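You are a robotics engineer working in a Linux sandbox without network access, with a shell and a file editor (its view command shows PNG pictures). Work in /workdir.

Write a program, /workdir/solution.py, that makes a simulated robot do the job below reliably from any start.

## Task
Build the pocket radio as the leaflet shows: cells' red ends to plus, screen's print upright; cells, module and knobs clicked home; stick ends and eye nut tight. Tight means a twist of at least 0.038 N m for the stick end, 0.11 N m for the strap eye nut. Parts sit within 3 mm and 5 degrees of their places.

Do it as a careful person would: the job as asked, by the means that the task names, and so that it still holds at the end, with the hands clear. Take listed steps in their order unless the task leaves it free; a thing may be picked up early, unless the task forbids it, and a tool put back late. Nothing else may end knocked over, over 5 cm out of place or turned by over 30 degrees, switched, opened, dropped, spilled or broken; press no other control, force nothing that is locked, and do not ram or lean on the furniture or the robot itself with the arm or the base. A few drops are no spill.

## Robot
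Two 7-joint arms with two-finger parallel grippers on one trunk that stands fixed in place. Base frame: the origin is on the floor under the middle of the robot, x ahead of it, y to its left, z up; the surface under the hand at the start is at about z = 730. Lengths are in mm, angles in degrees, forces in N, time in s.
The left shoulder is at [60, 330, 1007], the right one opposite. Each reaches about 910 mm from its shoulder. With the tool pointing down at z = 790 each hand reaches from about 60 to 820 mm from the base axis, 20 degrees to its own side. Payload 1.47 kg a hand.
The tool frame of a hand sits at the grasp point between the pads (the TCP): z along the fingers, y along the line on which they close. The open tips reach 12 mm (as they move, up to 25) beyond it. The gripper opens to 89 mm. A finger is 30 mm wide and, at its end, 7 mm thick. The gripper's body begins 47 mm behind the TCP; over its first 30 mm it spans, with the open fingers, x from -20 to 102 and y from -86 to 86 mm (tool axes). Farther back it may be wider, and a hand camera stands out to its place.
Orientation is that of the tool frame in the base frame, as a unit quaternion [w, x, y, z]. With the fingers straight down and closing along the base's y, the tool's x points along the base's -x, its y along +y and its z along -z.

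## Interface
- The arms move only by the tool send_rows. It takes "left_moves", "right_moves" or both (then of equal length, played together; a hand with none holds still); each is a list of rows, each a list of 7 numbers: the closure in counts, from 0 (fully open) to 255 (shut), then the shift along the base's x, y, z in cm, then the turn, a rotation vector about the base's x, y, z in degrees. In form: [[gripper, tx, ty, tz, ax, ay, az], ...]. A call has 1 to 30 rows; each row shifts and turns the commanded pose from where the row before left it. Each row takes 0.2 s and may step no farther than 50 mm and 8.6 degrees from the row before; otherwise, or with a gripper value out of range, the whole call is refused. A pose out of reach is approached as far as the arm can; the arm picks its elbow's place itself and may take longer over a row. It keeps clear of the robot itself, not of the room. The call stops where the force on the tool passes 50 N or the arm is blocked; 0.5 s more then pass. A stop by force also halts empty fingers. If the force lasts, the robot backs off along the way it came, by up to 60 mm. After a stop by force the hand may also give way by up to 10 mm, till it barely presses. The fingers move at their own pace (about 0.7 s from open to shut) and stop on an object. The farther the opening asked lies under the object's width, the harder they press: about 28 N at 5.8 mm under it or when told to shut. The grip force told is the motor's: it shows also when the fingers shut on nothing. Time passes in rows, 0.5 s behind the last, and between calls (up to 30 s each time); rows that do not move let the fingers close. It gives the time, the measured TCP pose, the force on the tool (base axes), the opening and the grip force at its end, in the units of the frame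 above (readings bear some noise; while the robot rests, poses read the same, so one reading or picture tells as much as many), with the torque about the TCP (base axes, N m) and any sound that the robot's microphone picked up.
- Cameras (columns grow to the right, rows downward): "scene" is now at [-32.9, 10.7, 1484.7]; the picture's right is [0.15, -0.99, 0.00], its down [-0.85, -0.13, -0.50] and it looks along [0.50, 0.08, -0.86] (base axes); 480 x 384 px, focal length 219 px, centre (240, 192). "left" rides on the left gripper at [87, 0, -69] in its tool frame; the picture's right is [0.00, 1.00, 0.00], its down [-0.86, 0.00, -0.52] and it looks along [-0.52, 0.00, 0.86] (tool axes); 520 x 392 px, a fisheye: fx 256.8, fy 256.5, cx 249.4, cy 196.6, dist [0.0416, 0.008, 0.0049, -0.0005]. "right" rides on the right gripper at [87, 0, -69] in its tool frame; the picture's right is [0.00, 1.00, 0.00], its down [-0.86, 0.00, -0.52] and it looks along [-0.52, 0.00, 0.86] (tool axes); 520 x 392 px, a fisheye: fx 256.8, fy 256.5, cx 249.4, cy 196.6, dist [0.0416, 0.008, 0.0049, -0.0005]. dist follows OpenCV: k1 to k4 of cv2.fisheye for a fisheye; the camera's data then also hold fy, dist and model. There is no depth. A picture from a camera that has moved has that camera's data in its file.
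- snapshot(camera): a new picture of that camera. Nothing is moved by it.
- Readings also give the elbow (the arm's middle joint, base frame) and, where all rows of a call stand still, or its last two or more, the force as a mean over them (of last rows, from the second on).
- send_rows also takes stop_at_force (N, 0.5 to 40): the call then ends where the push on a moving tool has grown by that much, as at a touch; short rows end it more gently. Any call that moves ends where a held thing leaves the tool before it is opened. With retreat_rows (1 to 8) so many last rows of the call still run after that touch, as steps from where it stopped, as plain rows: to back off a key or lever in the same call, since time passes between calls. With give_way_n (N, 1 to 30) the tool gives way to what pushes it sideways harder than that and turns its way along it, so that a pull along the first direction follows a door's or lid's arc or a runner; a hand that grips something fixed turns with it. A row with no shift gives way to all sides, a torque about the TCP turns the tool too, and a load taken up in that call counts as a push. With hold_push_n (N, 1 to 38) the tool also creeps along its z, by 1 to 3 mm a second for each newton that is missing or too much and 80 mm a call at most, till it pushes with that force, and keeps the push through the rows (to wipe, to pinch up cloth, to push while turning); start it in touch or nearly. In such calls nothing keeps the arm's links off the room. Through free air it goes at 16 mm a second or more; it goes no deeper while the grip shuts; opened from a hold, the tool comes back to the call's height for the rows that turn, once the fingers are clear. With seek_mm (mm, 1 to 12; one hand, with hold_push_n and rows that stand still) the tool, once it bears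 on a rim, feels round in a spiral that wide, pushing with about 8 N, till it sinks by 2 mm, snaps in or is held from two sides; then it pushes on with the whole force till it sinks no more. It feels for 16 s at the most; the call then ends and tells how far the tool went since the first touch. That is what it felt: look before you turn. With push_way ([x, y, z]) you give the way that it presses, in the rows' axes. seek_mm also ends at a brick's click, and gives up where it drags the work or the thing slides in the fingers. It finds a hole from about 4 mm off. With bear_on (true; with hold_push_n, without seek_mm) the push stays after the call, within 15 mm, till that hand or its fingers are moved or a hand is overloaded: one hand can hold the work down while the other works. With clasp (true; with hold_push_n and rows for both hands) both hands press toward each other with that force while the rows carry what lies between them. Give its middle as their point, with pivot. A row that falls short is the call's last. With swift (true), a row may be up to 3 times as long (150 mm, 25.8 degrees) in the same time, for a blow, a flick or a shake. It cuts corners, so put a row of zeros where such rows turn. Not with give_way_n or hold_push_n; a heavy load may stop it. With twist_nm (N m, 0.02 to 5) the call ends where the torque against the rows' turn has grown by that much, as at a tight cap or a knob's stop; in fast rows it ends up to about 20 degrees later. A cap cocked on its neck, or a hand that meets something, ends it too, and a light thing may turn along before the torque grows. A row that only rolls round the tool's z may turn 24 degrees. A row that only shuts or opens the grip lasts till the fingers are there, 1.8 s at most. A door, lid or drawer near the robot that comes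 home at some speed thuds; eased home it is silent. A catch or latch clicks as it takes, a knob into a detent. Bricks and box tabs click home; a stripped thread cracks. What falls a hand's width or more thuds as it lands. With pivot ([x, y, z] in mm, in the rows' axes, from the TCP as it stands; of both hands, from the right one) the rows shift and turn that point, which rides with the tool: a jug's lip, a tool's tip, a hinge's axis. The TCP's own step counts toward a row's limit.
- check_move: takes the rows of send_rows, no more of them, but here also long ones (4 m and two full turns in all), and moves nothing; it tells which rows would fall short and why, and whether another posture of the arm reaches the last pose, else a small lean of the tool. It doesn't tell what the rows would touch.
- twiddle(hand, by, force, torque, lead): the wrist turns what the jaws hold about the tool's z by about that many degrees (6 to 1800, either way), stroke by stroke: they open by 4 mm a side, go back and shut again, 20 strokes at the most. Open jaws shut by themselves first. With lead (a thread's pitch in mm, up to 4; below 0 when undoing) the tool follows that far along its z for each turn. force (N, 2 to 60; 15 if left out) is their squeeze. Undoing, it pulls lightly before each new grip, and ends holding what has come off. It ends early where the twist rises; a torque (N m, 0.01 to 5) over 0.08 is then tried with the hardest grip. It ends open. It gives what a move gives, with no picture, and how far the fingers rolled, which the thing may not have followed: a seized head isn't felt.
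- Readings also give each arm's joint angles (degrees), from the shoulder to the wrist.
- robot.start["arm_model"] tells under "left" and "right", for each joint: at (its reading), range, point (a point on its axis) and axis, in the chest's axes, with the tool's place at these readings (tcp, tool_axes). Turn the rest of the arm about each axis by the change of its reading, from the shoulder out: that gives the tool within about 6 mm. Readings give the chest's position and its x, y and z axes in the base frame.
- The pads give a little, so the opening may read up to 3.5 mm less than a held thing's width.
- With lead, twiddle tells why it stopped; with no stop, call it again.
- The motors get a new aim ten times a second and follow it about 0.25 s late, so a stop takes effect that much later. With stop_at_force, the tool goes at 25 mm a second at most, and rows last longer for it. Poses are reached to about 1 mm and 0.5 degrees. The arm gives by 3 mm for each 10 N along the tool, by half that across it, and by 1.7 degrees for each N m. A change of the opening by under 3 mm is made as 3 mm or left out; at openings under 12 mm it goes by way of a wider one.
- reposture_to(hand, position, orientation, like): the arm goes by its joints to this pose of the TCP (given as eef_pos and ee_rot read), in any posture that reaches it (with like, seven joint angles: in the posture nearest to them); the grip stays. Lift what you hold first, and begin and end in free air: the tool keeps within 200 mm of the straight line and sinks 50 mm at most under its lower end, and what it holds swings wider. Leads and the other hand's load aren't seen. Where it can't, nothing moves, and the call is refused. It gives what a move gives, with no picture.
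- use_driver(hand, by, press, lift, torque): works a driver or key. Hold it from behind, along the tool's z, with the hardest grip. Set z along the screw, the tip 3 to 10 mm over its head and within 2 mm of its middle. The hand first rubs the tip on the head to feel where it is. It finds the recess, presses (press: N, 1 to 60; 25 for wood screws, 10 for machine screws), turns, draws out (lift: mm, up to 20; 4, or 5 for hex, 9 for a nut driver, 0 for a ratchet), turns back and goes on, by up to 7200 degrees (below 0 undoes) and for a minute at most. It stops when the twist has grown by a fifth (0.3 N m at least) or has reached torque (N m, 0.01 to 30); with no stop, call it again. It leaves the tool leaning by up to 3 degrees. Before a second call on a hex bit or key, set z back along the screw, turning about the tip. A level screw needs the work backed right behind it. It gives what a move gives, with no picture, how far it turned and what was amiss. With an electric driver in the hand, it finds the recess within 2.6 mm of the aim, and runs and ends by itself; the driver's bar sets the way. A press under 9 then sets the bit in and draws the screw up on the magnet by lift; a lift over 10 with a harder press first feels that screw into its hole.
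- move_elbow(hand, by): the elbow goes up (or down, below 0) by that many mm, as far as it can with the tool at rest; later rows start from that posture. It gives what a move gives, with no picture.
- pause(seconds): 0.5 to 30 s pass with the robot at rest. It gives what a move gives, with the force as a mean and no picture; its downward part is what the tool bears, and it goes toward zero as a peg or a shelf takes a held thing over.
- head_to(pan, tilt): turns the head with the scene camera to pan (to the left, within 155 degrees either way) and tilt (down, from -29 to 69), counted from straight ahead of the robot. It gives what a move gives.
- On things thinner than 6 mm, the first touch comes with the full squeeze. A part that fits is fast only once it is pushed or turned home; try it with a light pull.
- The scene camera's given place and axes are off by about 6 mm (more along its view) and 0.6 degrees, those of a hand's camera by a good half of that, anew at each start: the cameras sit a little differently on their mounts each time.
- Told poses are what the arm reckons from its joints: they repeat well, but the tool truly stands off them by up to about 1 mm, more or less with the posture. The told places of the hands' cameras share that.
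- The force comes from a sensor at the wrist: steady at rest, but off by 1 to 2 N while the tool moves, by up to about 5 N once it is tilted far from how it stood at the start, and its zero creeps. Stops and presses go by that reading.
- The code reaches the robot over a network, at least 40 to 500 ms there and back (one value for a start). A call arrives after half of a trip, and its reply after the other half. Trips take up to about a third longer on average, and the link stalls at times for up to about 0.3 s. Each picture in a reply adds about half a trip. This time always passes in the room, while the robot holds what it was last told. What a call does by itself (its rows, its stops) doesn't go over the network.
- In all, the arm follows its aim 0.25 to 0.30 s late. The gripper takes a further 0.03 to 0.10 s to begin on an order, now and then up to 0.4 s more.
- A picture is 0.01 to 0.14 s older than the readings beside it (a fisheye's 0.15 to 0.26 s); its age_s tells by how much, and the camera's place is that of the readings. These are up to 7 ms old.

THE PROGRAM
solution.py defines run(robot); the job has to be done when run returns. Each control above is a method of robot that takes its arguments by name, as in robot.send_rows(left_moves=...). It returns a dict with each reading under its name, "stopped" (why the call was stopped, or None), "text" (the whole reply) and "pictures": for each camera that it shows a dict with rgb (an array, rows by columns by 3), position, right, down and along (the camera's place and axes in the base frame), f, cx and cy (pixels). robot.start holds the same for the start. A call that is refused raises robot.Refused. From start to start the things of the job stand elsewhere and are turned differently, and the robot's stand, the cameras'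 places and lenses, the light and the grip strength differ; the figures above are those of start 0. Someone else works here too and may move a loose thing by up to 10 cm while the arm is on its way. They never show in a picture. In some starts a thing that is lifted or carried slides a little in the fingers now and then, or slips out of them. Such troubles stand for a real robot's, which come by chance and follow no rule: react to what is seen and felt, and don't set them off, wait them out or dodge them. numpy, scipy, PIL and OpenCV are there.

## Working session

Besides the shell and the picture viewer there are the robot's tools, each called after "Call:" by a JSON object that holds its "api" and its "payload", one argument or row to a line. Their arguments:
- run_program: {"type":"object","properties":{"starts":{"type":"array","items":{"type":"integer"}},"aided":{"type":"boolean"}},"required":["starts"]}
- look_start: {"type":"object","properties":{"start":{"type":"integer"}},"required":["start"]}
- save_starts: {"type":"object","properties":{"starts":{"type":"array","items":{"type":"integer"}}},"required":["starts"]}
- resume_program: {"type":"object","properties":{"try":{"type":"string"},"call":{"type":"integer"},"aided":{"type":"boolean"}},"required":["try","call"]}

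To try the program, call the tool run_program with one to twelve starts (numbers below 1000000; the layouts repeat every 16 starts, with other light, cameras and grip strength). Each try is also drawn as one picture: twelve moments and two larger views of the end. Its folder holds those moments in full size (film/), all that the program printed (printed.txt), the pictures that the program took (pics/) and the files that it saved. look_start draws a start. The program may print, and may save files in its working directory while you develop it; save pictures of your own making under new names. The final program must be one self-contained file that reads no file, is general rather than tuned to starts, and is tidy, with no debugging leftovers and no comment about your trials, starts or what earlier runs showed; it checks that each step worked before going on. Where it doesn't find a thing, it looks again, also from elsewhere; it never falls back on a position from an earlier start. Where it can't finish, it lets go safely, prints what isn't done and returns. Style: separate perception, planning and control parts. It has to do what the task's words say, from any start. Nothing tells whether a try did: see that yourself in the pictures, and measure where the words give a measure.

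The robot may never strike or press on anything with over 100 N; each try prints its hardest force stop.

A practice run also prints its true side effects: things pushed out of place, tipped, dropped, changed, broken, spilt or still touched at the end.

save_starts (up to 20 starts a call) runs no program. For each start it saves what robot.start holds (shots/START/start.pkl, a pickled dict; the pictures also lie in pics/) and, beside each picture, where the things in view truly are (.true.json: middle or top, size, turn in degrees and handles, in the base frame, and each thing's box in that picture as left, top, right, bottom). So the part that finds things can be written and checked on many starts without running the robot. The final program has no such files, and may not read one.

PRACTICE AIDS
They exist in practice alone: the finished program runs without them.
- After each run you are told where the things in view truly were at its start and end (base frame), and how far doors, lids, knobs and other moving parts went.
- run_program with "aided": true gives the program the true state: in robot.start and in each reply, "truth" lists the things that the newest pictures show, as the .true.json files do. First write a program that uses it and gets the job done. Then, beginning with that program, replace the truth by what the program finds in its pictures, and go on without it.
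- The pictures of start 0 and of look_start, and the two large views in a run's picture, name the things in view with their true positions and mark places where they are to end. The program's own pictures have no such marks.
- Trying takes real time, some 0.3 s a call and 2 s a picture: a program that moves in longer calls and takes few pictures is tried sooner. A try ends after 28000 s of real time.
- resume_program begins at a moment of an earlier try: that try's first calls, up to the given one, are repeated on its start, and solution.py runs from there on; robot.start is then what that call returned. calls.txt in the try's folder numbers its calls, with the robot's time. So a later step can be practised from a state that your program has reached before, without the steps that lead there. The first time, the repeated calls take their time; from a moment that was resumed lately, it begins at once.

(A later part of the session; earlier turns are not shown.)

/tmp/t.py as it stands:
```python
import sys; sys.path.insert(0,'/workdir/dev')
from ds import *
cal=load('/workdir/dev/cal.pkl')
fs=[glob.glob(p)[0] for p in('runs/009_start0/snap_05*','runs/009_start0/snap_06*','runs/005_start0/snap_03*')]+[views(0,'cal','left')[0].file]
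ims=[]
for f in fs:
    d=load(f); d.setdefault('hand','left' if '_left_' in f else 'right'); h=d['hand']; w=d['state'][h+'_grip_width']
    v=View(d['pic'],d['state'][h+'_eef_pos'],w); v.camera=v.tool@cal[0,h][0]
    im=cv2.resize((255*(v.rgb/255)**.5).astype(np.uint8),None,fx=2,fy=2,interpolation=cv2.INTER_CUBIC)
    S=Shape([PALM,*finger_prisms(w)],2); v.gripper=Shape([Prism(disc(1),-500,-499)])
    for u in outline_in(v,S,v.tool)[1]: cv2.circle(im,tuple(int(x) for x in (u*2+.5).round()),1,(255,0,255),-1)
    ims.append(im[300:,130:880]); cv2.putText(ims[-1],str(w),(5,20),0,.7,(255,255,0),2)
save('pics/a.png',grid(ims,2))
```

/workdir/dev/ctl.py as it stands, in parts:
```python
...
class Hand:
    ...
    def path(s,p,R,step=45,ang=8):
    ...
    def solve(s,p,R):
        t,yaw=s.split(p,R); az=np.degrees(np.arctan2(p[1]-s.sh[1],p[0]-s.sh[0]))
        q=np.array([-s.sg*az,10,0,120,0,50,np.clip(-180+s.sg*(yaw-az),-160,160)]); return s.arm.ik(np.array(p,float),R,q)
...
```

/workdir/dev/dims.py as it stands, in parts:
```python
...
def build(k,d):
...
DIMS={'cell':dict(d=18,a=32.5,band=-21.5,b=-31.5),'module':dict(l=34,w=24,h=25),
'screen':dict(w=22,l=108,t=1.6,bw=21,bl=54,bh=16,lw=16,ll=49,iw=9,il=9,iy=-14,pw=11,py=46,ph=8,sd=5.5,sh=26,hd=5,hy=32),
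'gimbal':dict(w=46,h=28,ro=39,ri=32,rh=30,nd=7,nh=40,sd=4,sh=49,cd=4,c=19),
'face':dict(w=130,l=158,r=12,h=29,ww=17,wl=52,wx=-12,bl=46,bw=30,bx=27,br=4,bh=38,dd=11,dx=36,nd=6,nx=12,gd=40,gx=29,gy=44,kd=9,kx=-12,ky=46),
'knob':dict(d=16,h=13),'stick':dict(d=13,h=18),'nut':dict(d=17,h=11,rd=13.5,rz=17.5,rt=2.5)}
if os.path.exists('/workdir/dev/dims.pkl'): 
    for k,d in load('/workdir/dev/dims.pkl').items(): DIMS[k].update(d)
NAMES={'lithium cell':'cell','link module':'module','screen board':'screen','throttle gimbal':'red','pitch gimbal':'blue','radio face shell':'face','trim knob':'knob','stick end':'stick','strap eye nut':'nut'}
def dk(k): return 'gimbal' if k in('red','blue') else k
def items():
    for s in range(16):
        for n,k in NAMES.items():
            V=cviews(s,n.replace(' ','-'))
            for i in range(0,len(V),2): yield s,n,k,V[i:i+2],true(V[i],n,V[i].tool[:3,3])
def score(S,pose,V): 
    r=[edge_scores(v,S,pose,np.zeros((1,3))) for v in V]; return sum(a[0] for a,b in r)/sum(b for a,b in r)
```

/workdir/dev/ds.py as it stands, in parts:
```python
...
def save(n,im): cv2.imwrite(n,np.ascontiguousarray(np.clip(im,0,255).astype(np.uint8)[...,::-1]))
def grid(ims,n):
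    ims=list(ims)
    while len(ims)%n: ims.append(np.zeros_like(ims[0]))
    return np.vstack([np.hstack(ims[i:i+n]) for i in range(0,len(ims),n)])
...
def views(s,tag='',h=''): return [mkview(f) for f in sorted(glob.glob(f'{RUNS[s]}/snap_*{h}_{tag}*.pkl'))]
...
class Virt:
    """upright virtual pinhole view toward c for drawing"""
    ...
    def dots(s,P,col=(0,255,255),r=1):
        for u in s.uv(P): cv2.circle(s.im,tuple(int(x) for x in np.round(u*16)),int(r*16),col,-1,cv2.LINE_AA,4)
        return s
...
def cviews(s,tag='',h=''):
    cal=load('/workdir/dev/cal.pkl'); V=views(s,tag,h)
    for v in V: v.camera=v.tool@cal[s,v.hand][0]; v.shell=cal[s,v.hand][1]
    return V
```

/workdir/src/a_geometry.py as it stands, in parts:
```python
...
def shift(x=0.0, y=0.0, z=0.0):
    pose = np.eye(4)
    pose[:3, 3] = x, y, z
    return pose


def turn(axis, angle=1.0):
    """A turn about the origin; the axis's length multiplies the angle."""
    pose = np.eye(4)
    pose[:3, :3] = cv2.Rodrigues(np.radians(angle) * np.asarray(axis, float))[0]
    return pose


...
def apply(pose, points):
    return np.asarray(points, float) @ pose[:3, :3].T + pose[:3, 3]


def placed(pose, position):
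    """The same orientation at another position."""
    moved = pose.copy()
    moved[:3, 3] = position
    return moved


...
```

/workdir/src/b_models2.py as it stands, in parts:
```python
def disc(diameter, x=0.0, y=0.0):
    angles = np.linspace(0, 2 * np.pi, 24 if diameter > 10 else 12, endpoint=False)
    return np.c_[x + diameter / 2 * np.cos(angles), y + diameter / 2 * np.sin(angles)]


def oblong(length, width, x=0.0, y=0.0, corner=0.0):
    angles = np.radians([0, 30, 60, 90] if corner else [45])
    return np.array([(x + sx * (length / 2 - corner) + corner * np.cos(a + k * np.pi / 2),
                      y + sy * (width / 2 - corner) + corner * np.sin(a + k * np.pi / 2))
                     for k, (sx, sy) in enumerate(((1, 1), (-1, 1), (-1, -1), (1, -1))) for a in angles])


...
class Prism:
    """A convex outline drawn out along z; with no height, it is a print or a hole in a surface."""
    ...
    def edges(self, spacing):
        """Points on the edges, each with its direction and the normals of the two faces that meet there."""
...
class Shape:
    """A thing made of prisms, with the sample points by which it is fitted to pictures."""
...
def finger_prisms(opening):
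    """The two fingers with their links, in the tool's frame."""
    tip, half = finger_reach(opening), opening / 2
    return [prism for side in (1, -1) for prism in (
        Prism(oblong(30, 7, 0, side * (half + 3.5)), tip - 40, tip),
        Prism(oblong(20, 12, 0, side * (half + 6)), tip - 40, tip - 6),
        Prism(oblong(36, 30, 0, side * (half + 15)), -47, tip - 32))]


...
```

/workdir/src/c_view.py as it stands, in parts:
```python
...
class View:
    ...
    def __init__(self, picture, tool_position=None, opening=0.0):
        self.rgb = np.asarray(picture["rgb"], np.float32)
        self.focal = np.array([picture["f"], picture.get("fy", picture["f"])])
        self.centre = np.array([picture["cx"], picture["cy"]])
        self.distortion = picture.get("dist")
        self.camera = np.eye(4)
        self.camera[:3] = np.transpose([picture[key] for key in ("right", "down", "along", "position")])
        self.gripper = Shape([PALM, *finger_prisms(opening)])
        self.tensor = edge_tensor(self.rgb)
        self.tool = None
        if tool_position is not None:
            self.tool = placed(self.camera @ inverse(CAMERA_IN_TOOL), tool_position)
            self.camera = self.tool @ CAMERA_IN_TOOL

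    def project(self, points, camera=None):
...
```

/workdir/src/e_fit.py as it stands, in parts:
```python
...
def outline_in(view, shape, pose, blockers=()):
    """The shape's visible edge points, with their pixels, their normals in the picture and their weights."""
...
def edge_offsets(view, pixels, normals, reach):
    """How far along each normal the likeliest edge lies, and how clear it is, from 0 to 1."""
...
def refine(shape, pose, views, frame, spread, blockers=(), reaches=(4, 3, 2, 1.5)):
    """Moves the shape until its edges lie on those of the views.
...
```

View /workdir/pics/a.png

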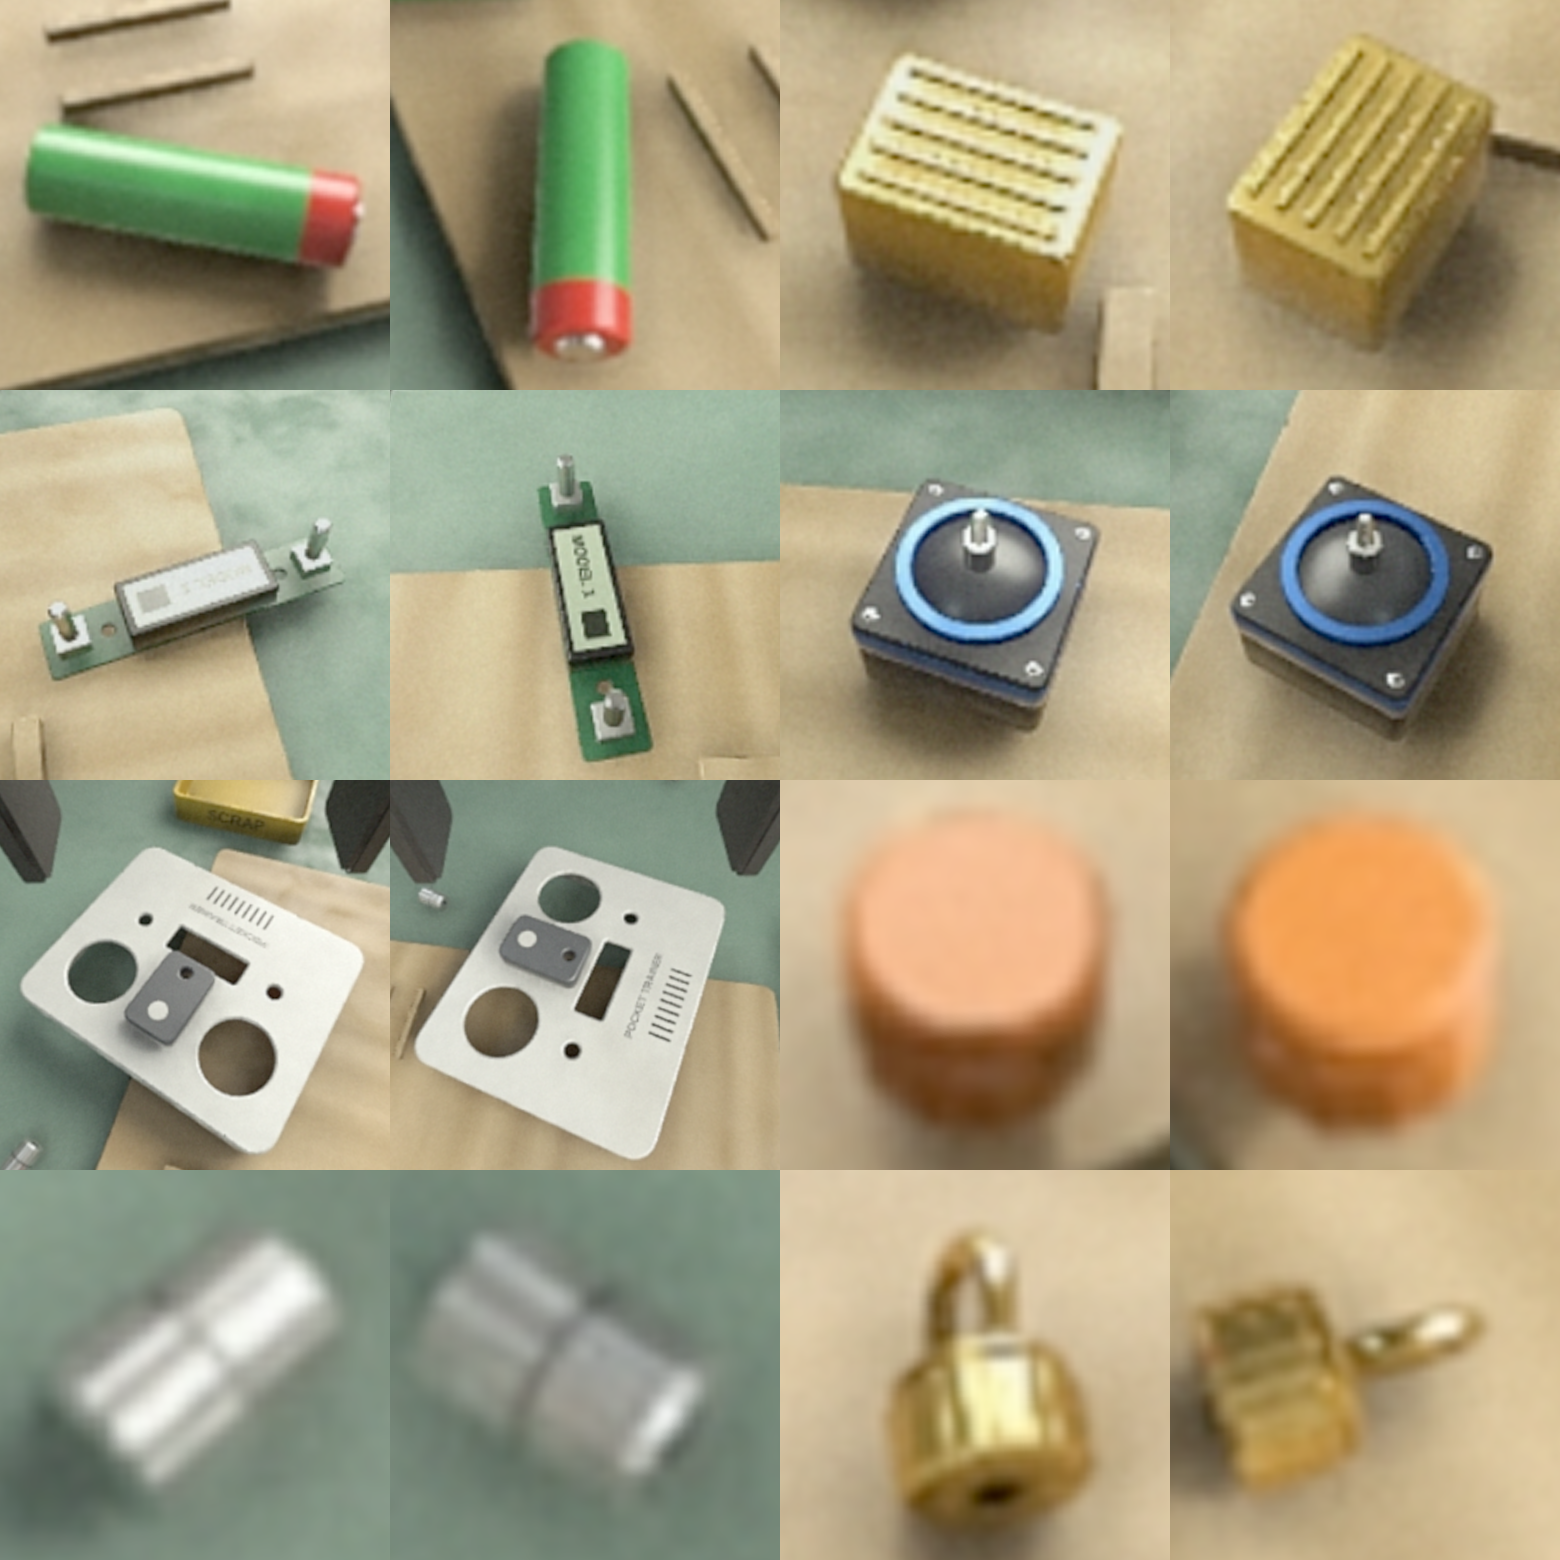

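```bash
cd /workdir && sed -i "s/S=Shape(\[PALM,\*finger_prisms(w)\],2)/S=Shape([PALM,*finger_prisms(w),Prism(disc(20),-100,-90,'dark')],2)/" /tmp/t.py && rm pics/a.png && python3 /tmp/t.py && ls runs/007_start0 | tr '\n' ' '
```

```text
calls.txt film film.png pics printed.txt snap_01_left_fingerside.pkl snap_02_left_fingerfront.pkl snap_03_left_above.pkl snap_04_left_held.pkl snap_05_left_touch.pkl snap_06_left_done.pkl snap_07_left_above.pkl snap_08_left_held.pkl snap_09_left_touch.pkl snap_10_left_done.pkl snap_11_right_above.pkl snap_12_right_held.pkl snap_13_right_touch.pkl snap_14_right_done.pkl snap_15_right_above.pkl snap_16_right_held.pkl snap_17_right_touch.pkl snap_18_right_done.pkl snap_19_right_above.pkl snap_20_right_held.pkl snap_21_right_touch.pkl snap_22_right_done.pkl snap_23_right_above.pkl snap_24_right_held.pkl snap_25_right_touch.pkl snap_26_right_done.pkl snap_27_right_all.pkl snap_28_left_above.pkl snap_29_left_held.pkl snap_30_left_touch.pkl snap_31_left_done.pkl solution.py 
```

View /workdir/pics/a.png

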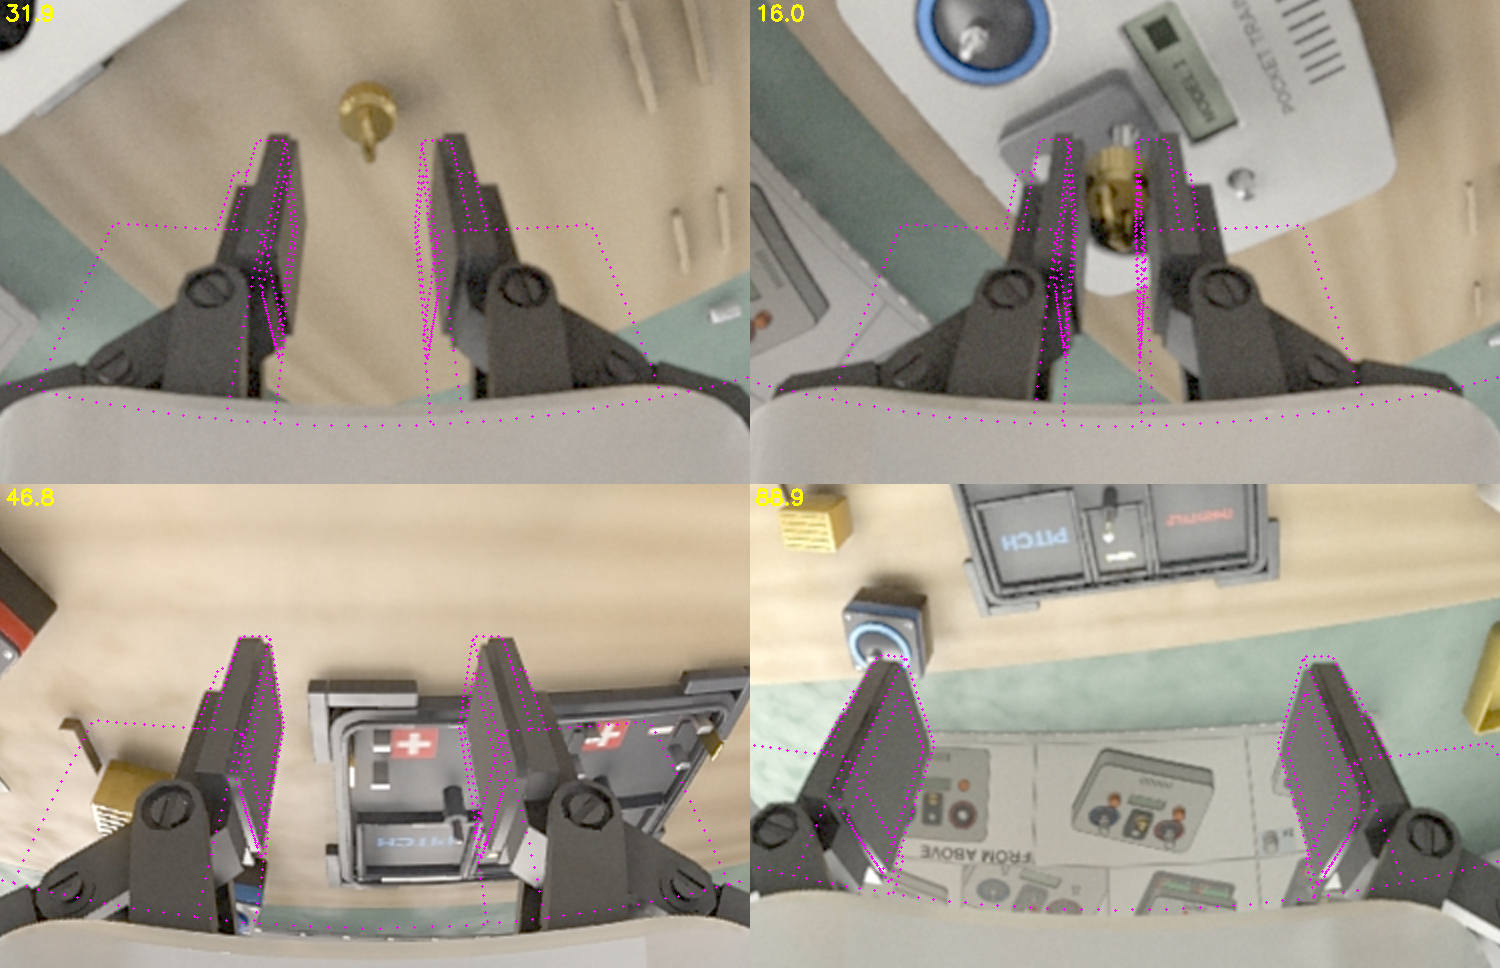

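```bash
cd /workdir && python3 - <<'E'
s=open('/workdir/src/b_models2.py').read()
s=s.replace("""        Prism(oblong(20, 12, 0, side * (half + 6)), tip - 40, tip - 6),
        Prism(oblong(36, 30, 0, side * (half + 15)), -47, tip - 32))]""","""        Prism(oblong(20, 12, 0, side * (half + 6)), tip - 40, tip - 7),
        Prism(oblong(36, 20, 0, side * (half + 11)), -50, tip - 38),
        Prism(oblong(28, 42, 0, side * (half + 22)), -50, tip - 52))]""")
open('/workdir/src/b_models2.py','w').write(s)
E
cat > dev/fitdims.py <<'E'
import sys; sys.path.insert(0,'/workdir/dev')
from dims import *
import time
IT=list(items()); print(len(IT))
def initial(S,k,V,t):
    c=np.array(t['centre'])
    if k in('stick','nut'):
        if abs(t['tilt']-90)>3: return
        R=[turn(Z,t['yaw']+a)@turn(Y,90)@turn(Z,b) for a in(90,-90) for b in((0,45,90,135) if k=='nut' else(0,))]
    elif k=='cell': R=[turn(Z,t['yaw']+a) for a in(90,-90)]
    else:
        if t['tilt']>1: return
        R=[turn(Z,t['yaw']+90)]
    zb=t['foot_top_z'][0]
    c[2]=zb+{'cell':9,'stick':6.3,'nut':8.2}.get(k,S.middle[2])
    P=[refine(S,shift(*c)@r@shift(*-S.middle),V,shift(*c),[.5,.5,.02,.05,.05,1]) for r in R]
    sc=[score(S,p,V) for p in P]; return P[int(np.argmax(sc))],max(sc),c
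fits=[]
for kk in (sys.argv[1:] or DIMS):
    d=DIMS[kk]; its=[i for i in IT if dk(i[2])==kk][:18]
    for rnd,reach in enumerate((4,4,3,3,2,2,1.5,1.5)):
        S=build(its[0][2],d); Sd=[build(its[0][2],{**d,n:d[n]+1e-3}) for n in d]
        D=np.array([(s.edges[:,0]-S.edges[:,0])/1e-3 if len(s.edges)==len(S.edges) else 0*S.edges[:,0] for s in Sd])
        A=[];b=[];W=[];sc=[];err=[]
        for s,n,k,V,t in its:
            r=initial(S,k,V,t)
            if r is None: continue
            p=r[0]; sc.append(r[1]); err.append(apply(p,S.middle)[:2]-r[2][:2])
            for v in V:
                P,u,nn,w=outline_in(v,S,p); ch=outline_in.chosen; o,cl=edge_offsets(v,u,nn,reach)
                pull=np.transpose([((v.project(P+.1*a)-u)*nn).sum(1)*10 for a in(X,Y,Z)])@p[:3,:3]
                A.append(np.einsum('dnk,nk->nd',D[:,ch],pull)); b.append(o); W.append(w*cl)
        A=np.vstack(A); b=np.concatenate(b); W=np.concatenate(W); x=np.zeros(len(d))
        for i in range(6):
            w=W/(1+((b-A@x)/(.35*reach))**2); x=np.linalg.solve((A.T*w)@A+np.eye(len(d))*2,(A.T*w)@b)
        for n,dx in zip(list(d),x): d[n]=round(float(d[n]+dx),2)
    print(kk,len(sc),np.percentile(sc,[0,50,100]),np.mean(err,0),np.std(err,0),d)
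pickle.dump(DIMS,open('/workdir/dev/dims.pkl','wb'))
ims=[]
for s,n,k,V,t in IT:
    S=build(k,DIMS[dk(k)]); r=initial(S,k,V,t)
    if r: fits.append((s,n,k,[v.file for v in V],r[0],r[1]))
pickle.dump(fits,open('/workdir/dev/fits.pkl','wb'))
for k in NAMES.values():
    if k=='red': continue
    f=max([f for f in fits if f[2]==k],key=lambda f:f[5]); S=build(k,DIMS[dk(k)])
    for v in cviews(f[0],f[1].replace(' ','-')):
        if v.file in f[3]: ims.append(Virt(v,apply(f[4],S.middle),S.radius*2.3,390).dots(outline_in(v,S,f[4])[0],(255,0,255),1.2).im)
save('/workdir/pics/a.png',grid(ims,4))
E
sed -i 's/self.rgb = np.asarray(picture\["rgb"\], np.float32)/self.rgb = np.asarray(picture["rgb"], np.float32)/' src/c_view.py; free -g | head -2; time python3 dev/fitdims.py
```

```text
               total        used        free      shared  buff/cache   available
Mem:               3           0           3           0           0           3
193
cell 18 [0.77 0.92 0.98] [0.3  0.06] [0.41 0.67] {'d': 18.35, 'a': 32.31, 'band': -22.08, 'b': -31.28}
module 15 [0.62 0.76 0.88] [-0.08  0.09] [0.32 0.58] {'l': 32.57, 'w': 22.68, 'h': 24.67}
screen 12 [0.83 0.85 0.88] [-0.07 -0.07] [0.36 0.51] {'w': 21.81, 'l': 108.09, 't': 0.38, 'bw': 21.34, 'bl': 51.76, 'bh': 12.67, 'lw': 16.52, 'll': 46.59, 'iw': 7.92, 'il': 9.69, 'iy': -14.99, 'pw': 11.03, 'py': 43.98, 'ph': 7.68, 'sd': 5.55, 'sh': 25.23, 'hd': 4.4, 'hy': 31.93}
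gimbal 14 [0.87 0.92 0.95] [0.04 0.04] [0.28 0.45] {'w': 45.87, 'h': 26.16, 'ro': 38.19, 'ri': 31.12, 'rh': 30.59, 'nd': 7.0, 'nh': 36.91, 'sd': 3.58, 'sh': 47.8, 'cd': 3.81, 'c': 18.97}
face 14 [0.93 0.95 0.96] [0.15 0.16] [0.34 0.62] {'w': 129.81, 'l': 157.82, 'r': 11.16, 'h': 25.83, 'ww': 16.58, 'wl': 47.57, 'wx': -12.13, 'bl': 39.19, 'bw': 27.93, 'bx': 25.24, 'br': 0.0, 'bh': 38.57, 'dd': 10.1, 'dx': 34.02, 'nd': 6.83, 'nx': 8.84, 'gd': 39.4, 'gx': 28.89, 'gy': 43.96, 'kd': 8.53, 'kx': -12.07, 'ky': 43.96}
knob 18 [0.75 0.91 0.95] [ 0.06 -0.05] [0.24 0.32] {'d': 15.54, 'h': 12.33}
stick 18 [0.31 0.56 0.76] [ 0.26 -0.05] [0.41 0.41] {'d': 12.4, 'h': 17.37}
nut 14 [0.27 0.55 0.65] [ 0.16 -0.17] [0.34 0.61] {'d': 16.33, 'h': 10.09, 'rd': 11.78, 'rz': 16.82, 'rt': 2.5}
real	0m44.414s
user	0m42.343s
sys	0m3.524s
```

View /workdir/pics/a.png

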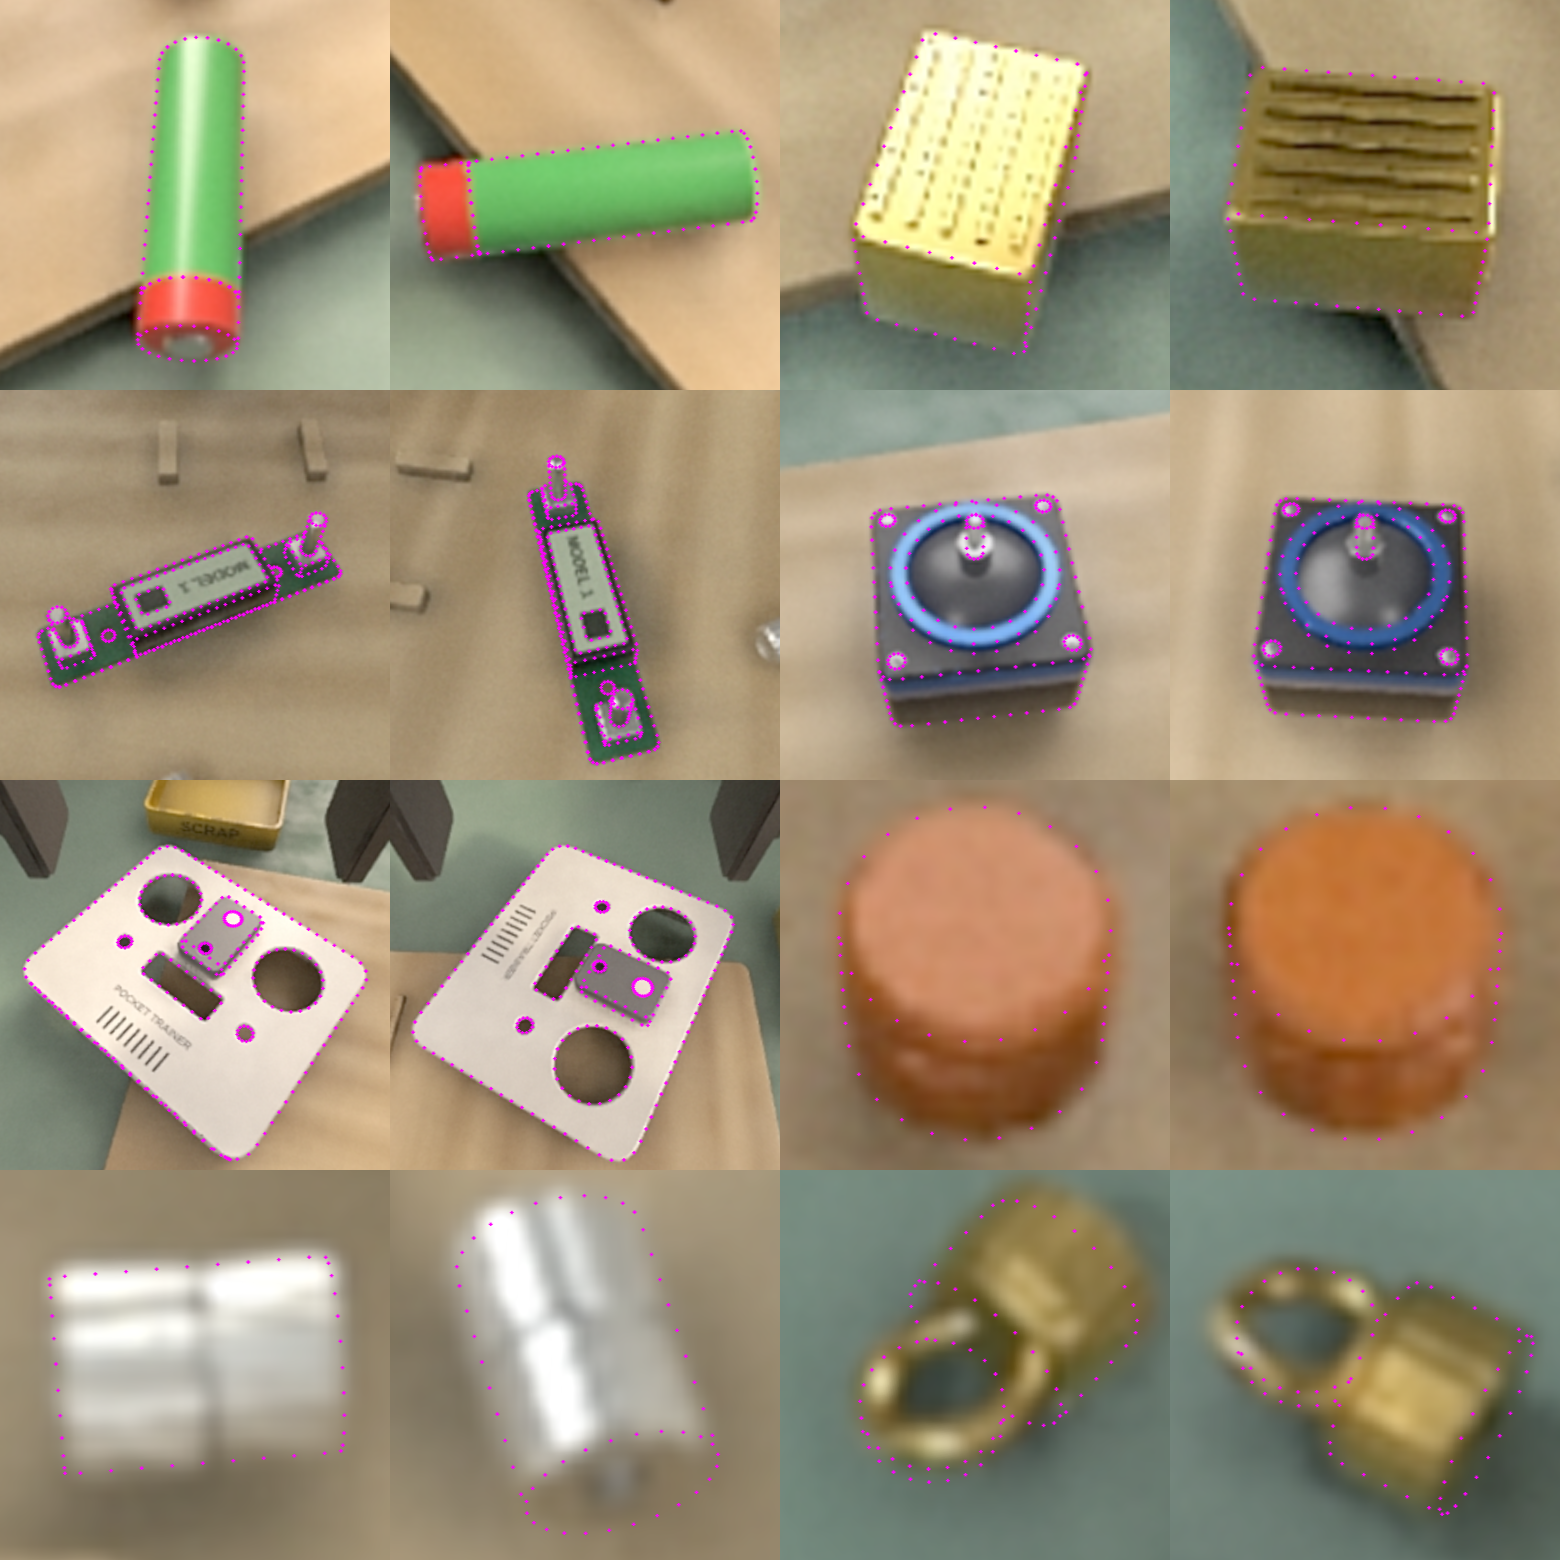

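```bash
cd /workdir
cat > /tmp/t.py <<'E'
import sys; sys.path.insert(0,'/workdir/dev')
from dims import *
def bshell(d):
    g=type('D',(),d)
    return Shape([Prism(oblong(g.w,g.l,g.x,g.y,corner=12),0,g.h,'dark'),Prism(disc(g.sd,g.sx,g.sy),g.s0,g.s1,'steel')],5)
def bjig(d):
    g=type('D',(),d)
    P=[Prism(oblong(g.bw,g.bl,g.bx,g.by,corner=8),-11,0,'wood')]
    P+=[Prism(oblong(g.rw,g.rl,g.rx+a*g.rg,y),0,g.rh) for a in(1,-1) for y in(g.r1,g.r2)]+[Prism(oblong(g.kl,g.kw,g.kx,y),0,g.kh) for y in(g.k1,g.k2)]
    for a in(1,-1):
        for b in(1,-1): P+=[Prism(oblong(g.t,g.la,a*(g.ix+g.t/2),b*(g.iy+g.t-g.la/2)),0,g.h),Prism(oblong(g.la,g.t,a*(g.ix+g.t-g.la/2),b*(g.iy+g.t/2)),0,g.h)]
    return Shape(P,5)
sh=dict(w=130,l=158,x=0,y=0,h=8,sd=4,sx=9,sy=0,s0=35,s1=54)
jg=dict(bw=300,bl=640,bx=-35,by=0,rw=3,rl=44,rx=-117,rg=10,r1=168,r2=270,rh=3,kl=30,kw=7,kx=-30,k1=-182,k2=-243,kh=7,t=7,la=36,ix=66,iy=80,h=7)
VV=[v for s in(0,4,5,7,8,10,12) for v in cviews(s,'cal')+cviews(s,'survey')+cviews(s,'link-module')]
S0=bshell(sh); J0=bjig(jg)
for b,d,blk in((bshell,sh,[J0]),(bjig,jg,[S0])):
    for reach in (5,4,3,2,1.5,1.5):
        S=b(d); Sd=[b({**d,n:d[n]+1e-3}) for n in d]
        D=np.array([(s.edges[:,0]-S.edges[:,0])/1e-3 if len(s.edges)==len(S.edges) else 0*S.edges[:,0] for s in Sd]); A=[];B=[];W=[]
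        for v in VV:
            p=placed(np.eye(4),v.shell[:3,3]); P,u,nn,w=outline_in(v,S,p,[(k,p) for k in blk]); ch=outline_in.chosen
            if not len(P): continue
            o,cl=edge_offsets(v,u,nn,reach); pull=np.transpose([((v.project(P+.1*a)-u)*nn).sum(1)*10 for a in(X,Y,Z)])
            A.append(np.einsum('dnk,nk->nd',D[:,ch],pull)); B.append(o); W.append(w*cl)
        A=np.vstack(A); B=np.concatenate(B); W=np.concatenate(W); x=np.zeros(len(d))
        for i in range(6):
            w=W/(1+((B-A@x)/(.35*reach))**2); x=np.linalg.solve((A.T*w)@A+np.eye(len(d))*2,(A.T*w)@B)
        for n,dx in zip(list(d),x): d[n]=round(float(d[n]+dx),2)
    print(d)
S0=bshell(sh); J0=bjig(jg); ims=[]
for v in (cviews(8,'cal','left')[1],cviews(7,'cal','left')[3]):
    p=v.shell; ims.append(Virt(v,p[:3,3]+[0,0,15],230,700).dots(outline_in(v,S0,p,[(J0,p)])[0],(255,0,255),1.2).dots(outline_in(v,J0,p,[(S0,p)])[0],(0,255,255),1.2).im)
for v in (cviews(8,'survey','left')[0],cviews(7,'survey','right')[0]):
    p=v.shell; ims.append(Virt(v,[p[0,3]-40,v.tool[1,3]*.7,741],400,700).dots(outline_in(v,J0,p,[(S0,p)])[0],(0,255,255),1).im)
save('pics/a.png',grid(ims,2))
E
rm pics/a.png; python3 /tmp/t.py
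```

```text
{'w': 129.99, 'l': 157.92, 'x': -0.11, 'y': -0.49, 'h': 7.48, 'sd': 4.71, 'sx': 9.11, 'sy': -0.38, 's0': 29.95, 's1': 53.54}
{'bw': 299.37, 'bl': 639.78, 'bx': -34.86, 'by': -0.52, 'rw': -0.24, 'rl': 43.58, 'rx': -117.12, 'rg': 10.4, 'r1': 166.5, 'r2': 267.54, 'rh': 0.97, 'kl': 30.22, 'kw': -0.11, 'kx': -29.7, 'k1': -182.08, 'k2': -242.18, 'kh': 6.27, 't': 6.13, 'la': 36.2, 'ix': 65.7, 'iy': 79.88, 'h': 6.55}
```

```bash
cd /workdir && sed -n '/^def run/,$p' runs/007_start0/solution.py | cut -c1-230; grep -E "touch|push|seek" runs/007_start0/printed.txt | cut -c1-200
```

```text
def run(robot):
    L=Hand(robot,'left'); Rr=Hand(robot,'right')
    T=robot.start['truth']; C=np.array([443,25.3,0])
    get=lambda n:[t for t in T if t['name']==n]
    L.park(); Rr.park()
    Rr.hop(np.array([400,-60,900.]),DOWN); Rr.grip(20)
    R=rz(-90)@ry(-50)@DOWN
    L.hop(np.array([400,-60,900.])-R@np.array([-.52,0,.86])*170-R@CAM,R); L.snap('fingerside')
    Rr.go(Rr.p,rz(-90)@DOWN); L.snap('fingerfront'); Rr.park(); L.hop(np.array([350,200,900.]),rz(0)@DOWN)
    def job(H,t,yaw0,yaw1,w,zt,goal,zfoot,f,off=(0,0),seek=0,top=741):
        print('==',t['name'])
        c=np.array(t['centre']); c[2]=top+zt+tip(w); R=rz(yaw0)@DOWN
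        c=c+R[:,:2]@off
        H.g=counts(w+14); H.hop(c+[0,0,45],R); H.snap('above'); H.go(c,stop_at_force=8); H.fine(c,R); H.grip(0); H.show('gripped')
        R=rz(yaw1)@DOWN; g=C+[*goal,0]+R[:,:2]@off; g[2]=zfoot+zt+tip(w)
        H.hop(g+[0,0,32 if w>21 or w<19 else 40],R,z=885); r=H.snap('held'); tell(r,t['name'],g)
        H.touch(44); H.show('touch %.1f'%(H.p[2]-g[2])); tell(H.snap('touch'),t['name'],g)
        if seek and H.p[2]-g[2]>seek: H.push(8,seek_mm=3); print('   dz %.1f'%(H.p[2]-g[2]))
        for ff in f: H.push(ff); print('   dz %.1f'%(H.p[2]-g[2]))
        H.grip(H['grip_width']+7); H.sync(); H.go(H.p+[0,0,45]); tell(H.snap('done'),t['name'],g)
    cs=get('lithium cell')
    job(L,cs[0],cs[0]['yaw']+180,90,18,3.5,(-42,37.6),746,(12,22),seek=8)
    job(L,cs[1],cs[1]['yaw']+180,90,18,3.5,(-42,-37.6),746,(12,22),seek=8)
    L.park()
    t=get('link module')[0]; job(Rr,t,t['yaw']-90,180,24,12,(35.5,0),744,(20,),seek=3)
    t=get('screen board')[0]; job(Rr,t,t['yaw']+180,90,20,3.5,(-12.5,0),759,(4,),off=(20,0),seek=3)
    t=get('throttle gimbal')[0]; job(Rr,t,t['yaw']-90,-90,46,18,(29,44),744,(5,),seek=3)
    t=get('pitch gimbal')[0]; job(Rr,t,t['yaw']-90,-90,46,18,(29,-44),744,(5,),seek=3)
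    Rr.hop(C+[-20,0,850],rz(-10)@DOWN); Rr.grip(89); Rr.snap('all'); Rr.park()
    t=get('radio face shell')[0]; job(L,t,t['yaw']+90,0,26,1,(0,0),776.5,(6,12),off=(-24,0),seek=3,top=770.5)
77 l touch 6.2 [401.2, 63.1, 781.1] e [0.0, 0.0, 0.0] F [-0.5, 0.4, -0.9] T [-0.05, -0.06, -0.01] w 18.1 27.9 {'stopped': "stopped in row 15 (left hand): TOUCH", 'stops so far': '1, the hardest at 52 
80 l push12 [401.8, 62.8, 774.4] e [0.0, 0.0, 0.0] F [-4.6, 2.6, 10.8] T [-0.06, 0.01, -0.02] w 18.1 28.4 {'heard': 'snap', 'stops so far': '1, the hardest at 52 N'}
82 l push22 [401.9, 62.6, 774.3] e [0.0, 0.0, 0.0] F [-8.7, 5.8, 21.9] T [-0.01, 0.09, -0.02] w 18.1 27.6 {'stops so far': '1, the hardest at 52 N'}
119 l touch 13.4 [400.8, -12.6, 788.3] e [0.0, 0.0, 0.0] F [-0.3, 0.2, 0.2] T [0.0, -0.03, 0.01] w 18.1 27.7 {'stopped': "stopped in row 11 (left hand): TOUCH", 'stops so far': '1, the hardest at 52 N
123 l push8 [401.8, -13.3, 780.2] e [0.0, 0.0, 0.0] F [-0.2, 0.0, -0.2] T [-0.05, -0.06, 0.02] w 18.1 27.3 {'stopped': 'stopped in row 8 (left hand): it sank and bears again, or is held from two sides
126 l push12 [401.7, -13.5, 775.5] e [0.0, 0.0, 0.0] F [-5.0, 5.1, 13.4] T [-0.08, 0.07, -0.04] w 18.1 28.2 {'heard': 'snap', 'stops so far': '1, the hardest at 52 N'}
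128 l push22 [401.7, -13.7, 775.1] e [0.0, 0.0, 0.0] F [-7.3, 7.4, 20.7] T [0.09, 0.12, -0.03] w 18.1 28.0 {'stops so far': '1, the hardest at 52 N'}
173 r touch 3.4 [478.7, 25.6, 784.6] e [0.0, 0.0, 0.0] F [0.0, 0.0, -0.1] T [0.02, 0.02, -0.01] w 23.9 28.0 {'stopped': "stopped in row 16 (right hand): TOUCH", 'stops so far': '1, the hardest at 52 N
184 r push8 [476.8, 22.9, 783.1] e [0.0, 0.0, 0.0] F [-0.2, -0.1, 1.5] T [0.0, -0.01, -0.01] w 23.9 27.9 {'stopped': 'stopped in row 8 (right hand): it sank and bears again, or is held from two sides;
186 r push20 [478.1, 24.5, 781.3] e [0.0, 0.0, 0.0] F [-6.3, -5.0, 19.9] T [-0.22, 0.27, 0.02] w 23.9 27.8 {'heard': 'snap', 'stops so far': '1, the hardest at 52 N'}
213 r touch 0.3 [430.7, 5.6, 788.2] e [0.0, 0.0, 0.0] F [-0.4, -0.5, 0.7] T [0.09, -0.03, 0.01] w 20.8 27.8 {'stopped': "stopped in row 22 (right hand): TOUCH", 'stops so far': '1, the hardest at 52 N
215 r push4 [431.1, 5.7, 787.9] e [0.0, 0.0, 0.0] F [-0.9, -1.2, 3.7] T [0.2, 0.0, 0.03] w 20.8 27.9 {'stops so far': '1, the hardest at 52 N'}
250 r touch -12.0 [471.9, 69.7, 773.5] e [-0.1, 0.4, 0.1] F [-0.2, -0.2, 0.0] T [0.05, -0.03, 0.01] w 0.0 22.3 {'stops so far': '1, the hardest at 52 N'}
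252 r push5 [472.4, 69.7, 768.2] e [0.0, 0.0, 0.0] F [-2.2, -1.8, 5.5] T [-0.02, 0.0, 0.0] w 0.0 22.0 {'stops so far': '1, the hardest at 52 N'}
276 r touch 0.1 [472.2, -18.9, 785.5] e [0.0, 0.0, 0.0] F [0.0, -0.2, 0.1] T [0.05, -0.01, 0.0] w 46.0 27.2 {'stopped': "stopped in row 18 (right hand): TOUCH", 'stops so far': '1, the hardest at 52 N
279 r push5 [472.6, -18.5, 785.3] e [0.0, 0.0, 0.0] F [-1.5, -1.1, 3.9] T [0.02, 0.1, 0.01] w 46.0 27.6 {'stops so far': '1, the hardest at 52 N'}
330 l touch 2.2 [468.0, 25.1, 804.8] e [0.0, 0.0, 0.0] F [-0.4, 0.3, 0.2] T [-0.04, -0.09, 0.02] w 30.0 27.7 {'stopped': "stopped in row 17 (left hand): TOUCH", 'stops so far': '1, the hardest at 52 N
332 l push6 [468.2, 25.0, 804.8] e [0.0, 0.0, 0.0] F [-0.4, 0.4, 5.0] T [0.04, 0.02, 0.0] w 30.0 27.8 {'stops so far': '1, the hardest at 52 N'}
334 l push12 [468.3, 24.8, 804.7] e [0.0, 0.0, 0.0] F [-3.1, 2.5, 12.4] T [0.1, 0.16, 0.04] w 30.0 27.3 {'stops so far': '1, the hardest at 52 N'}
```

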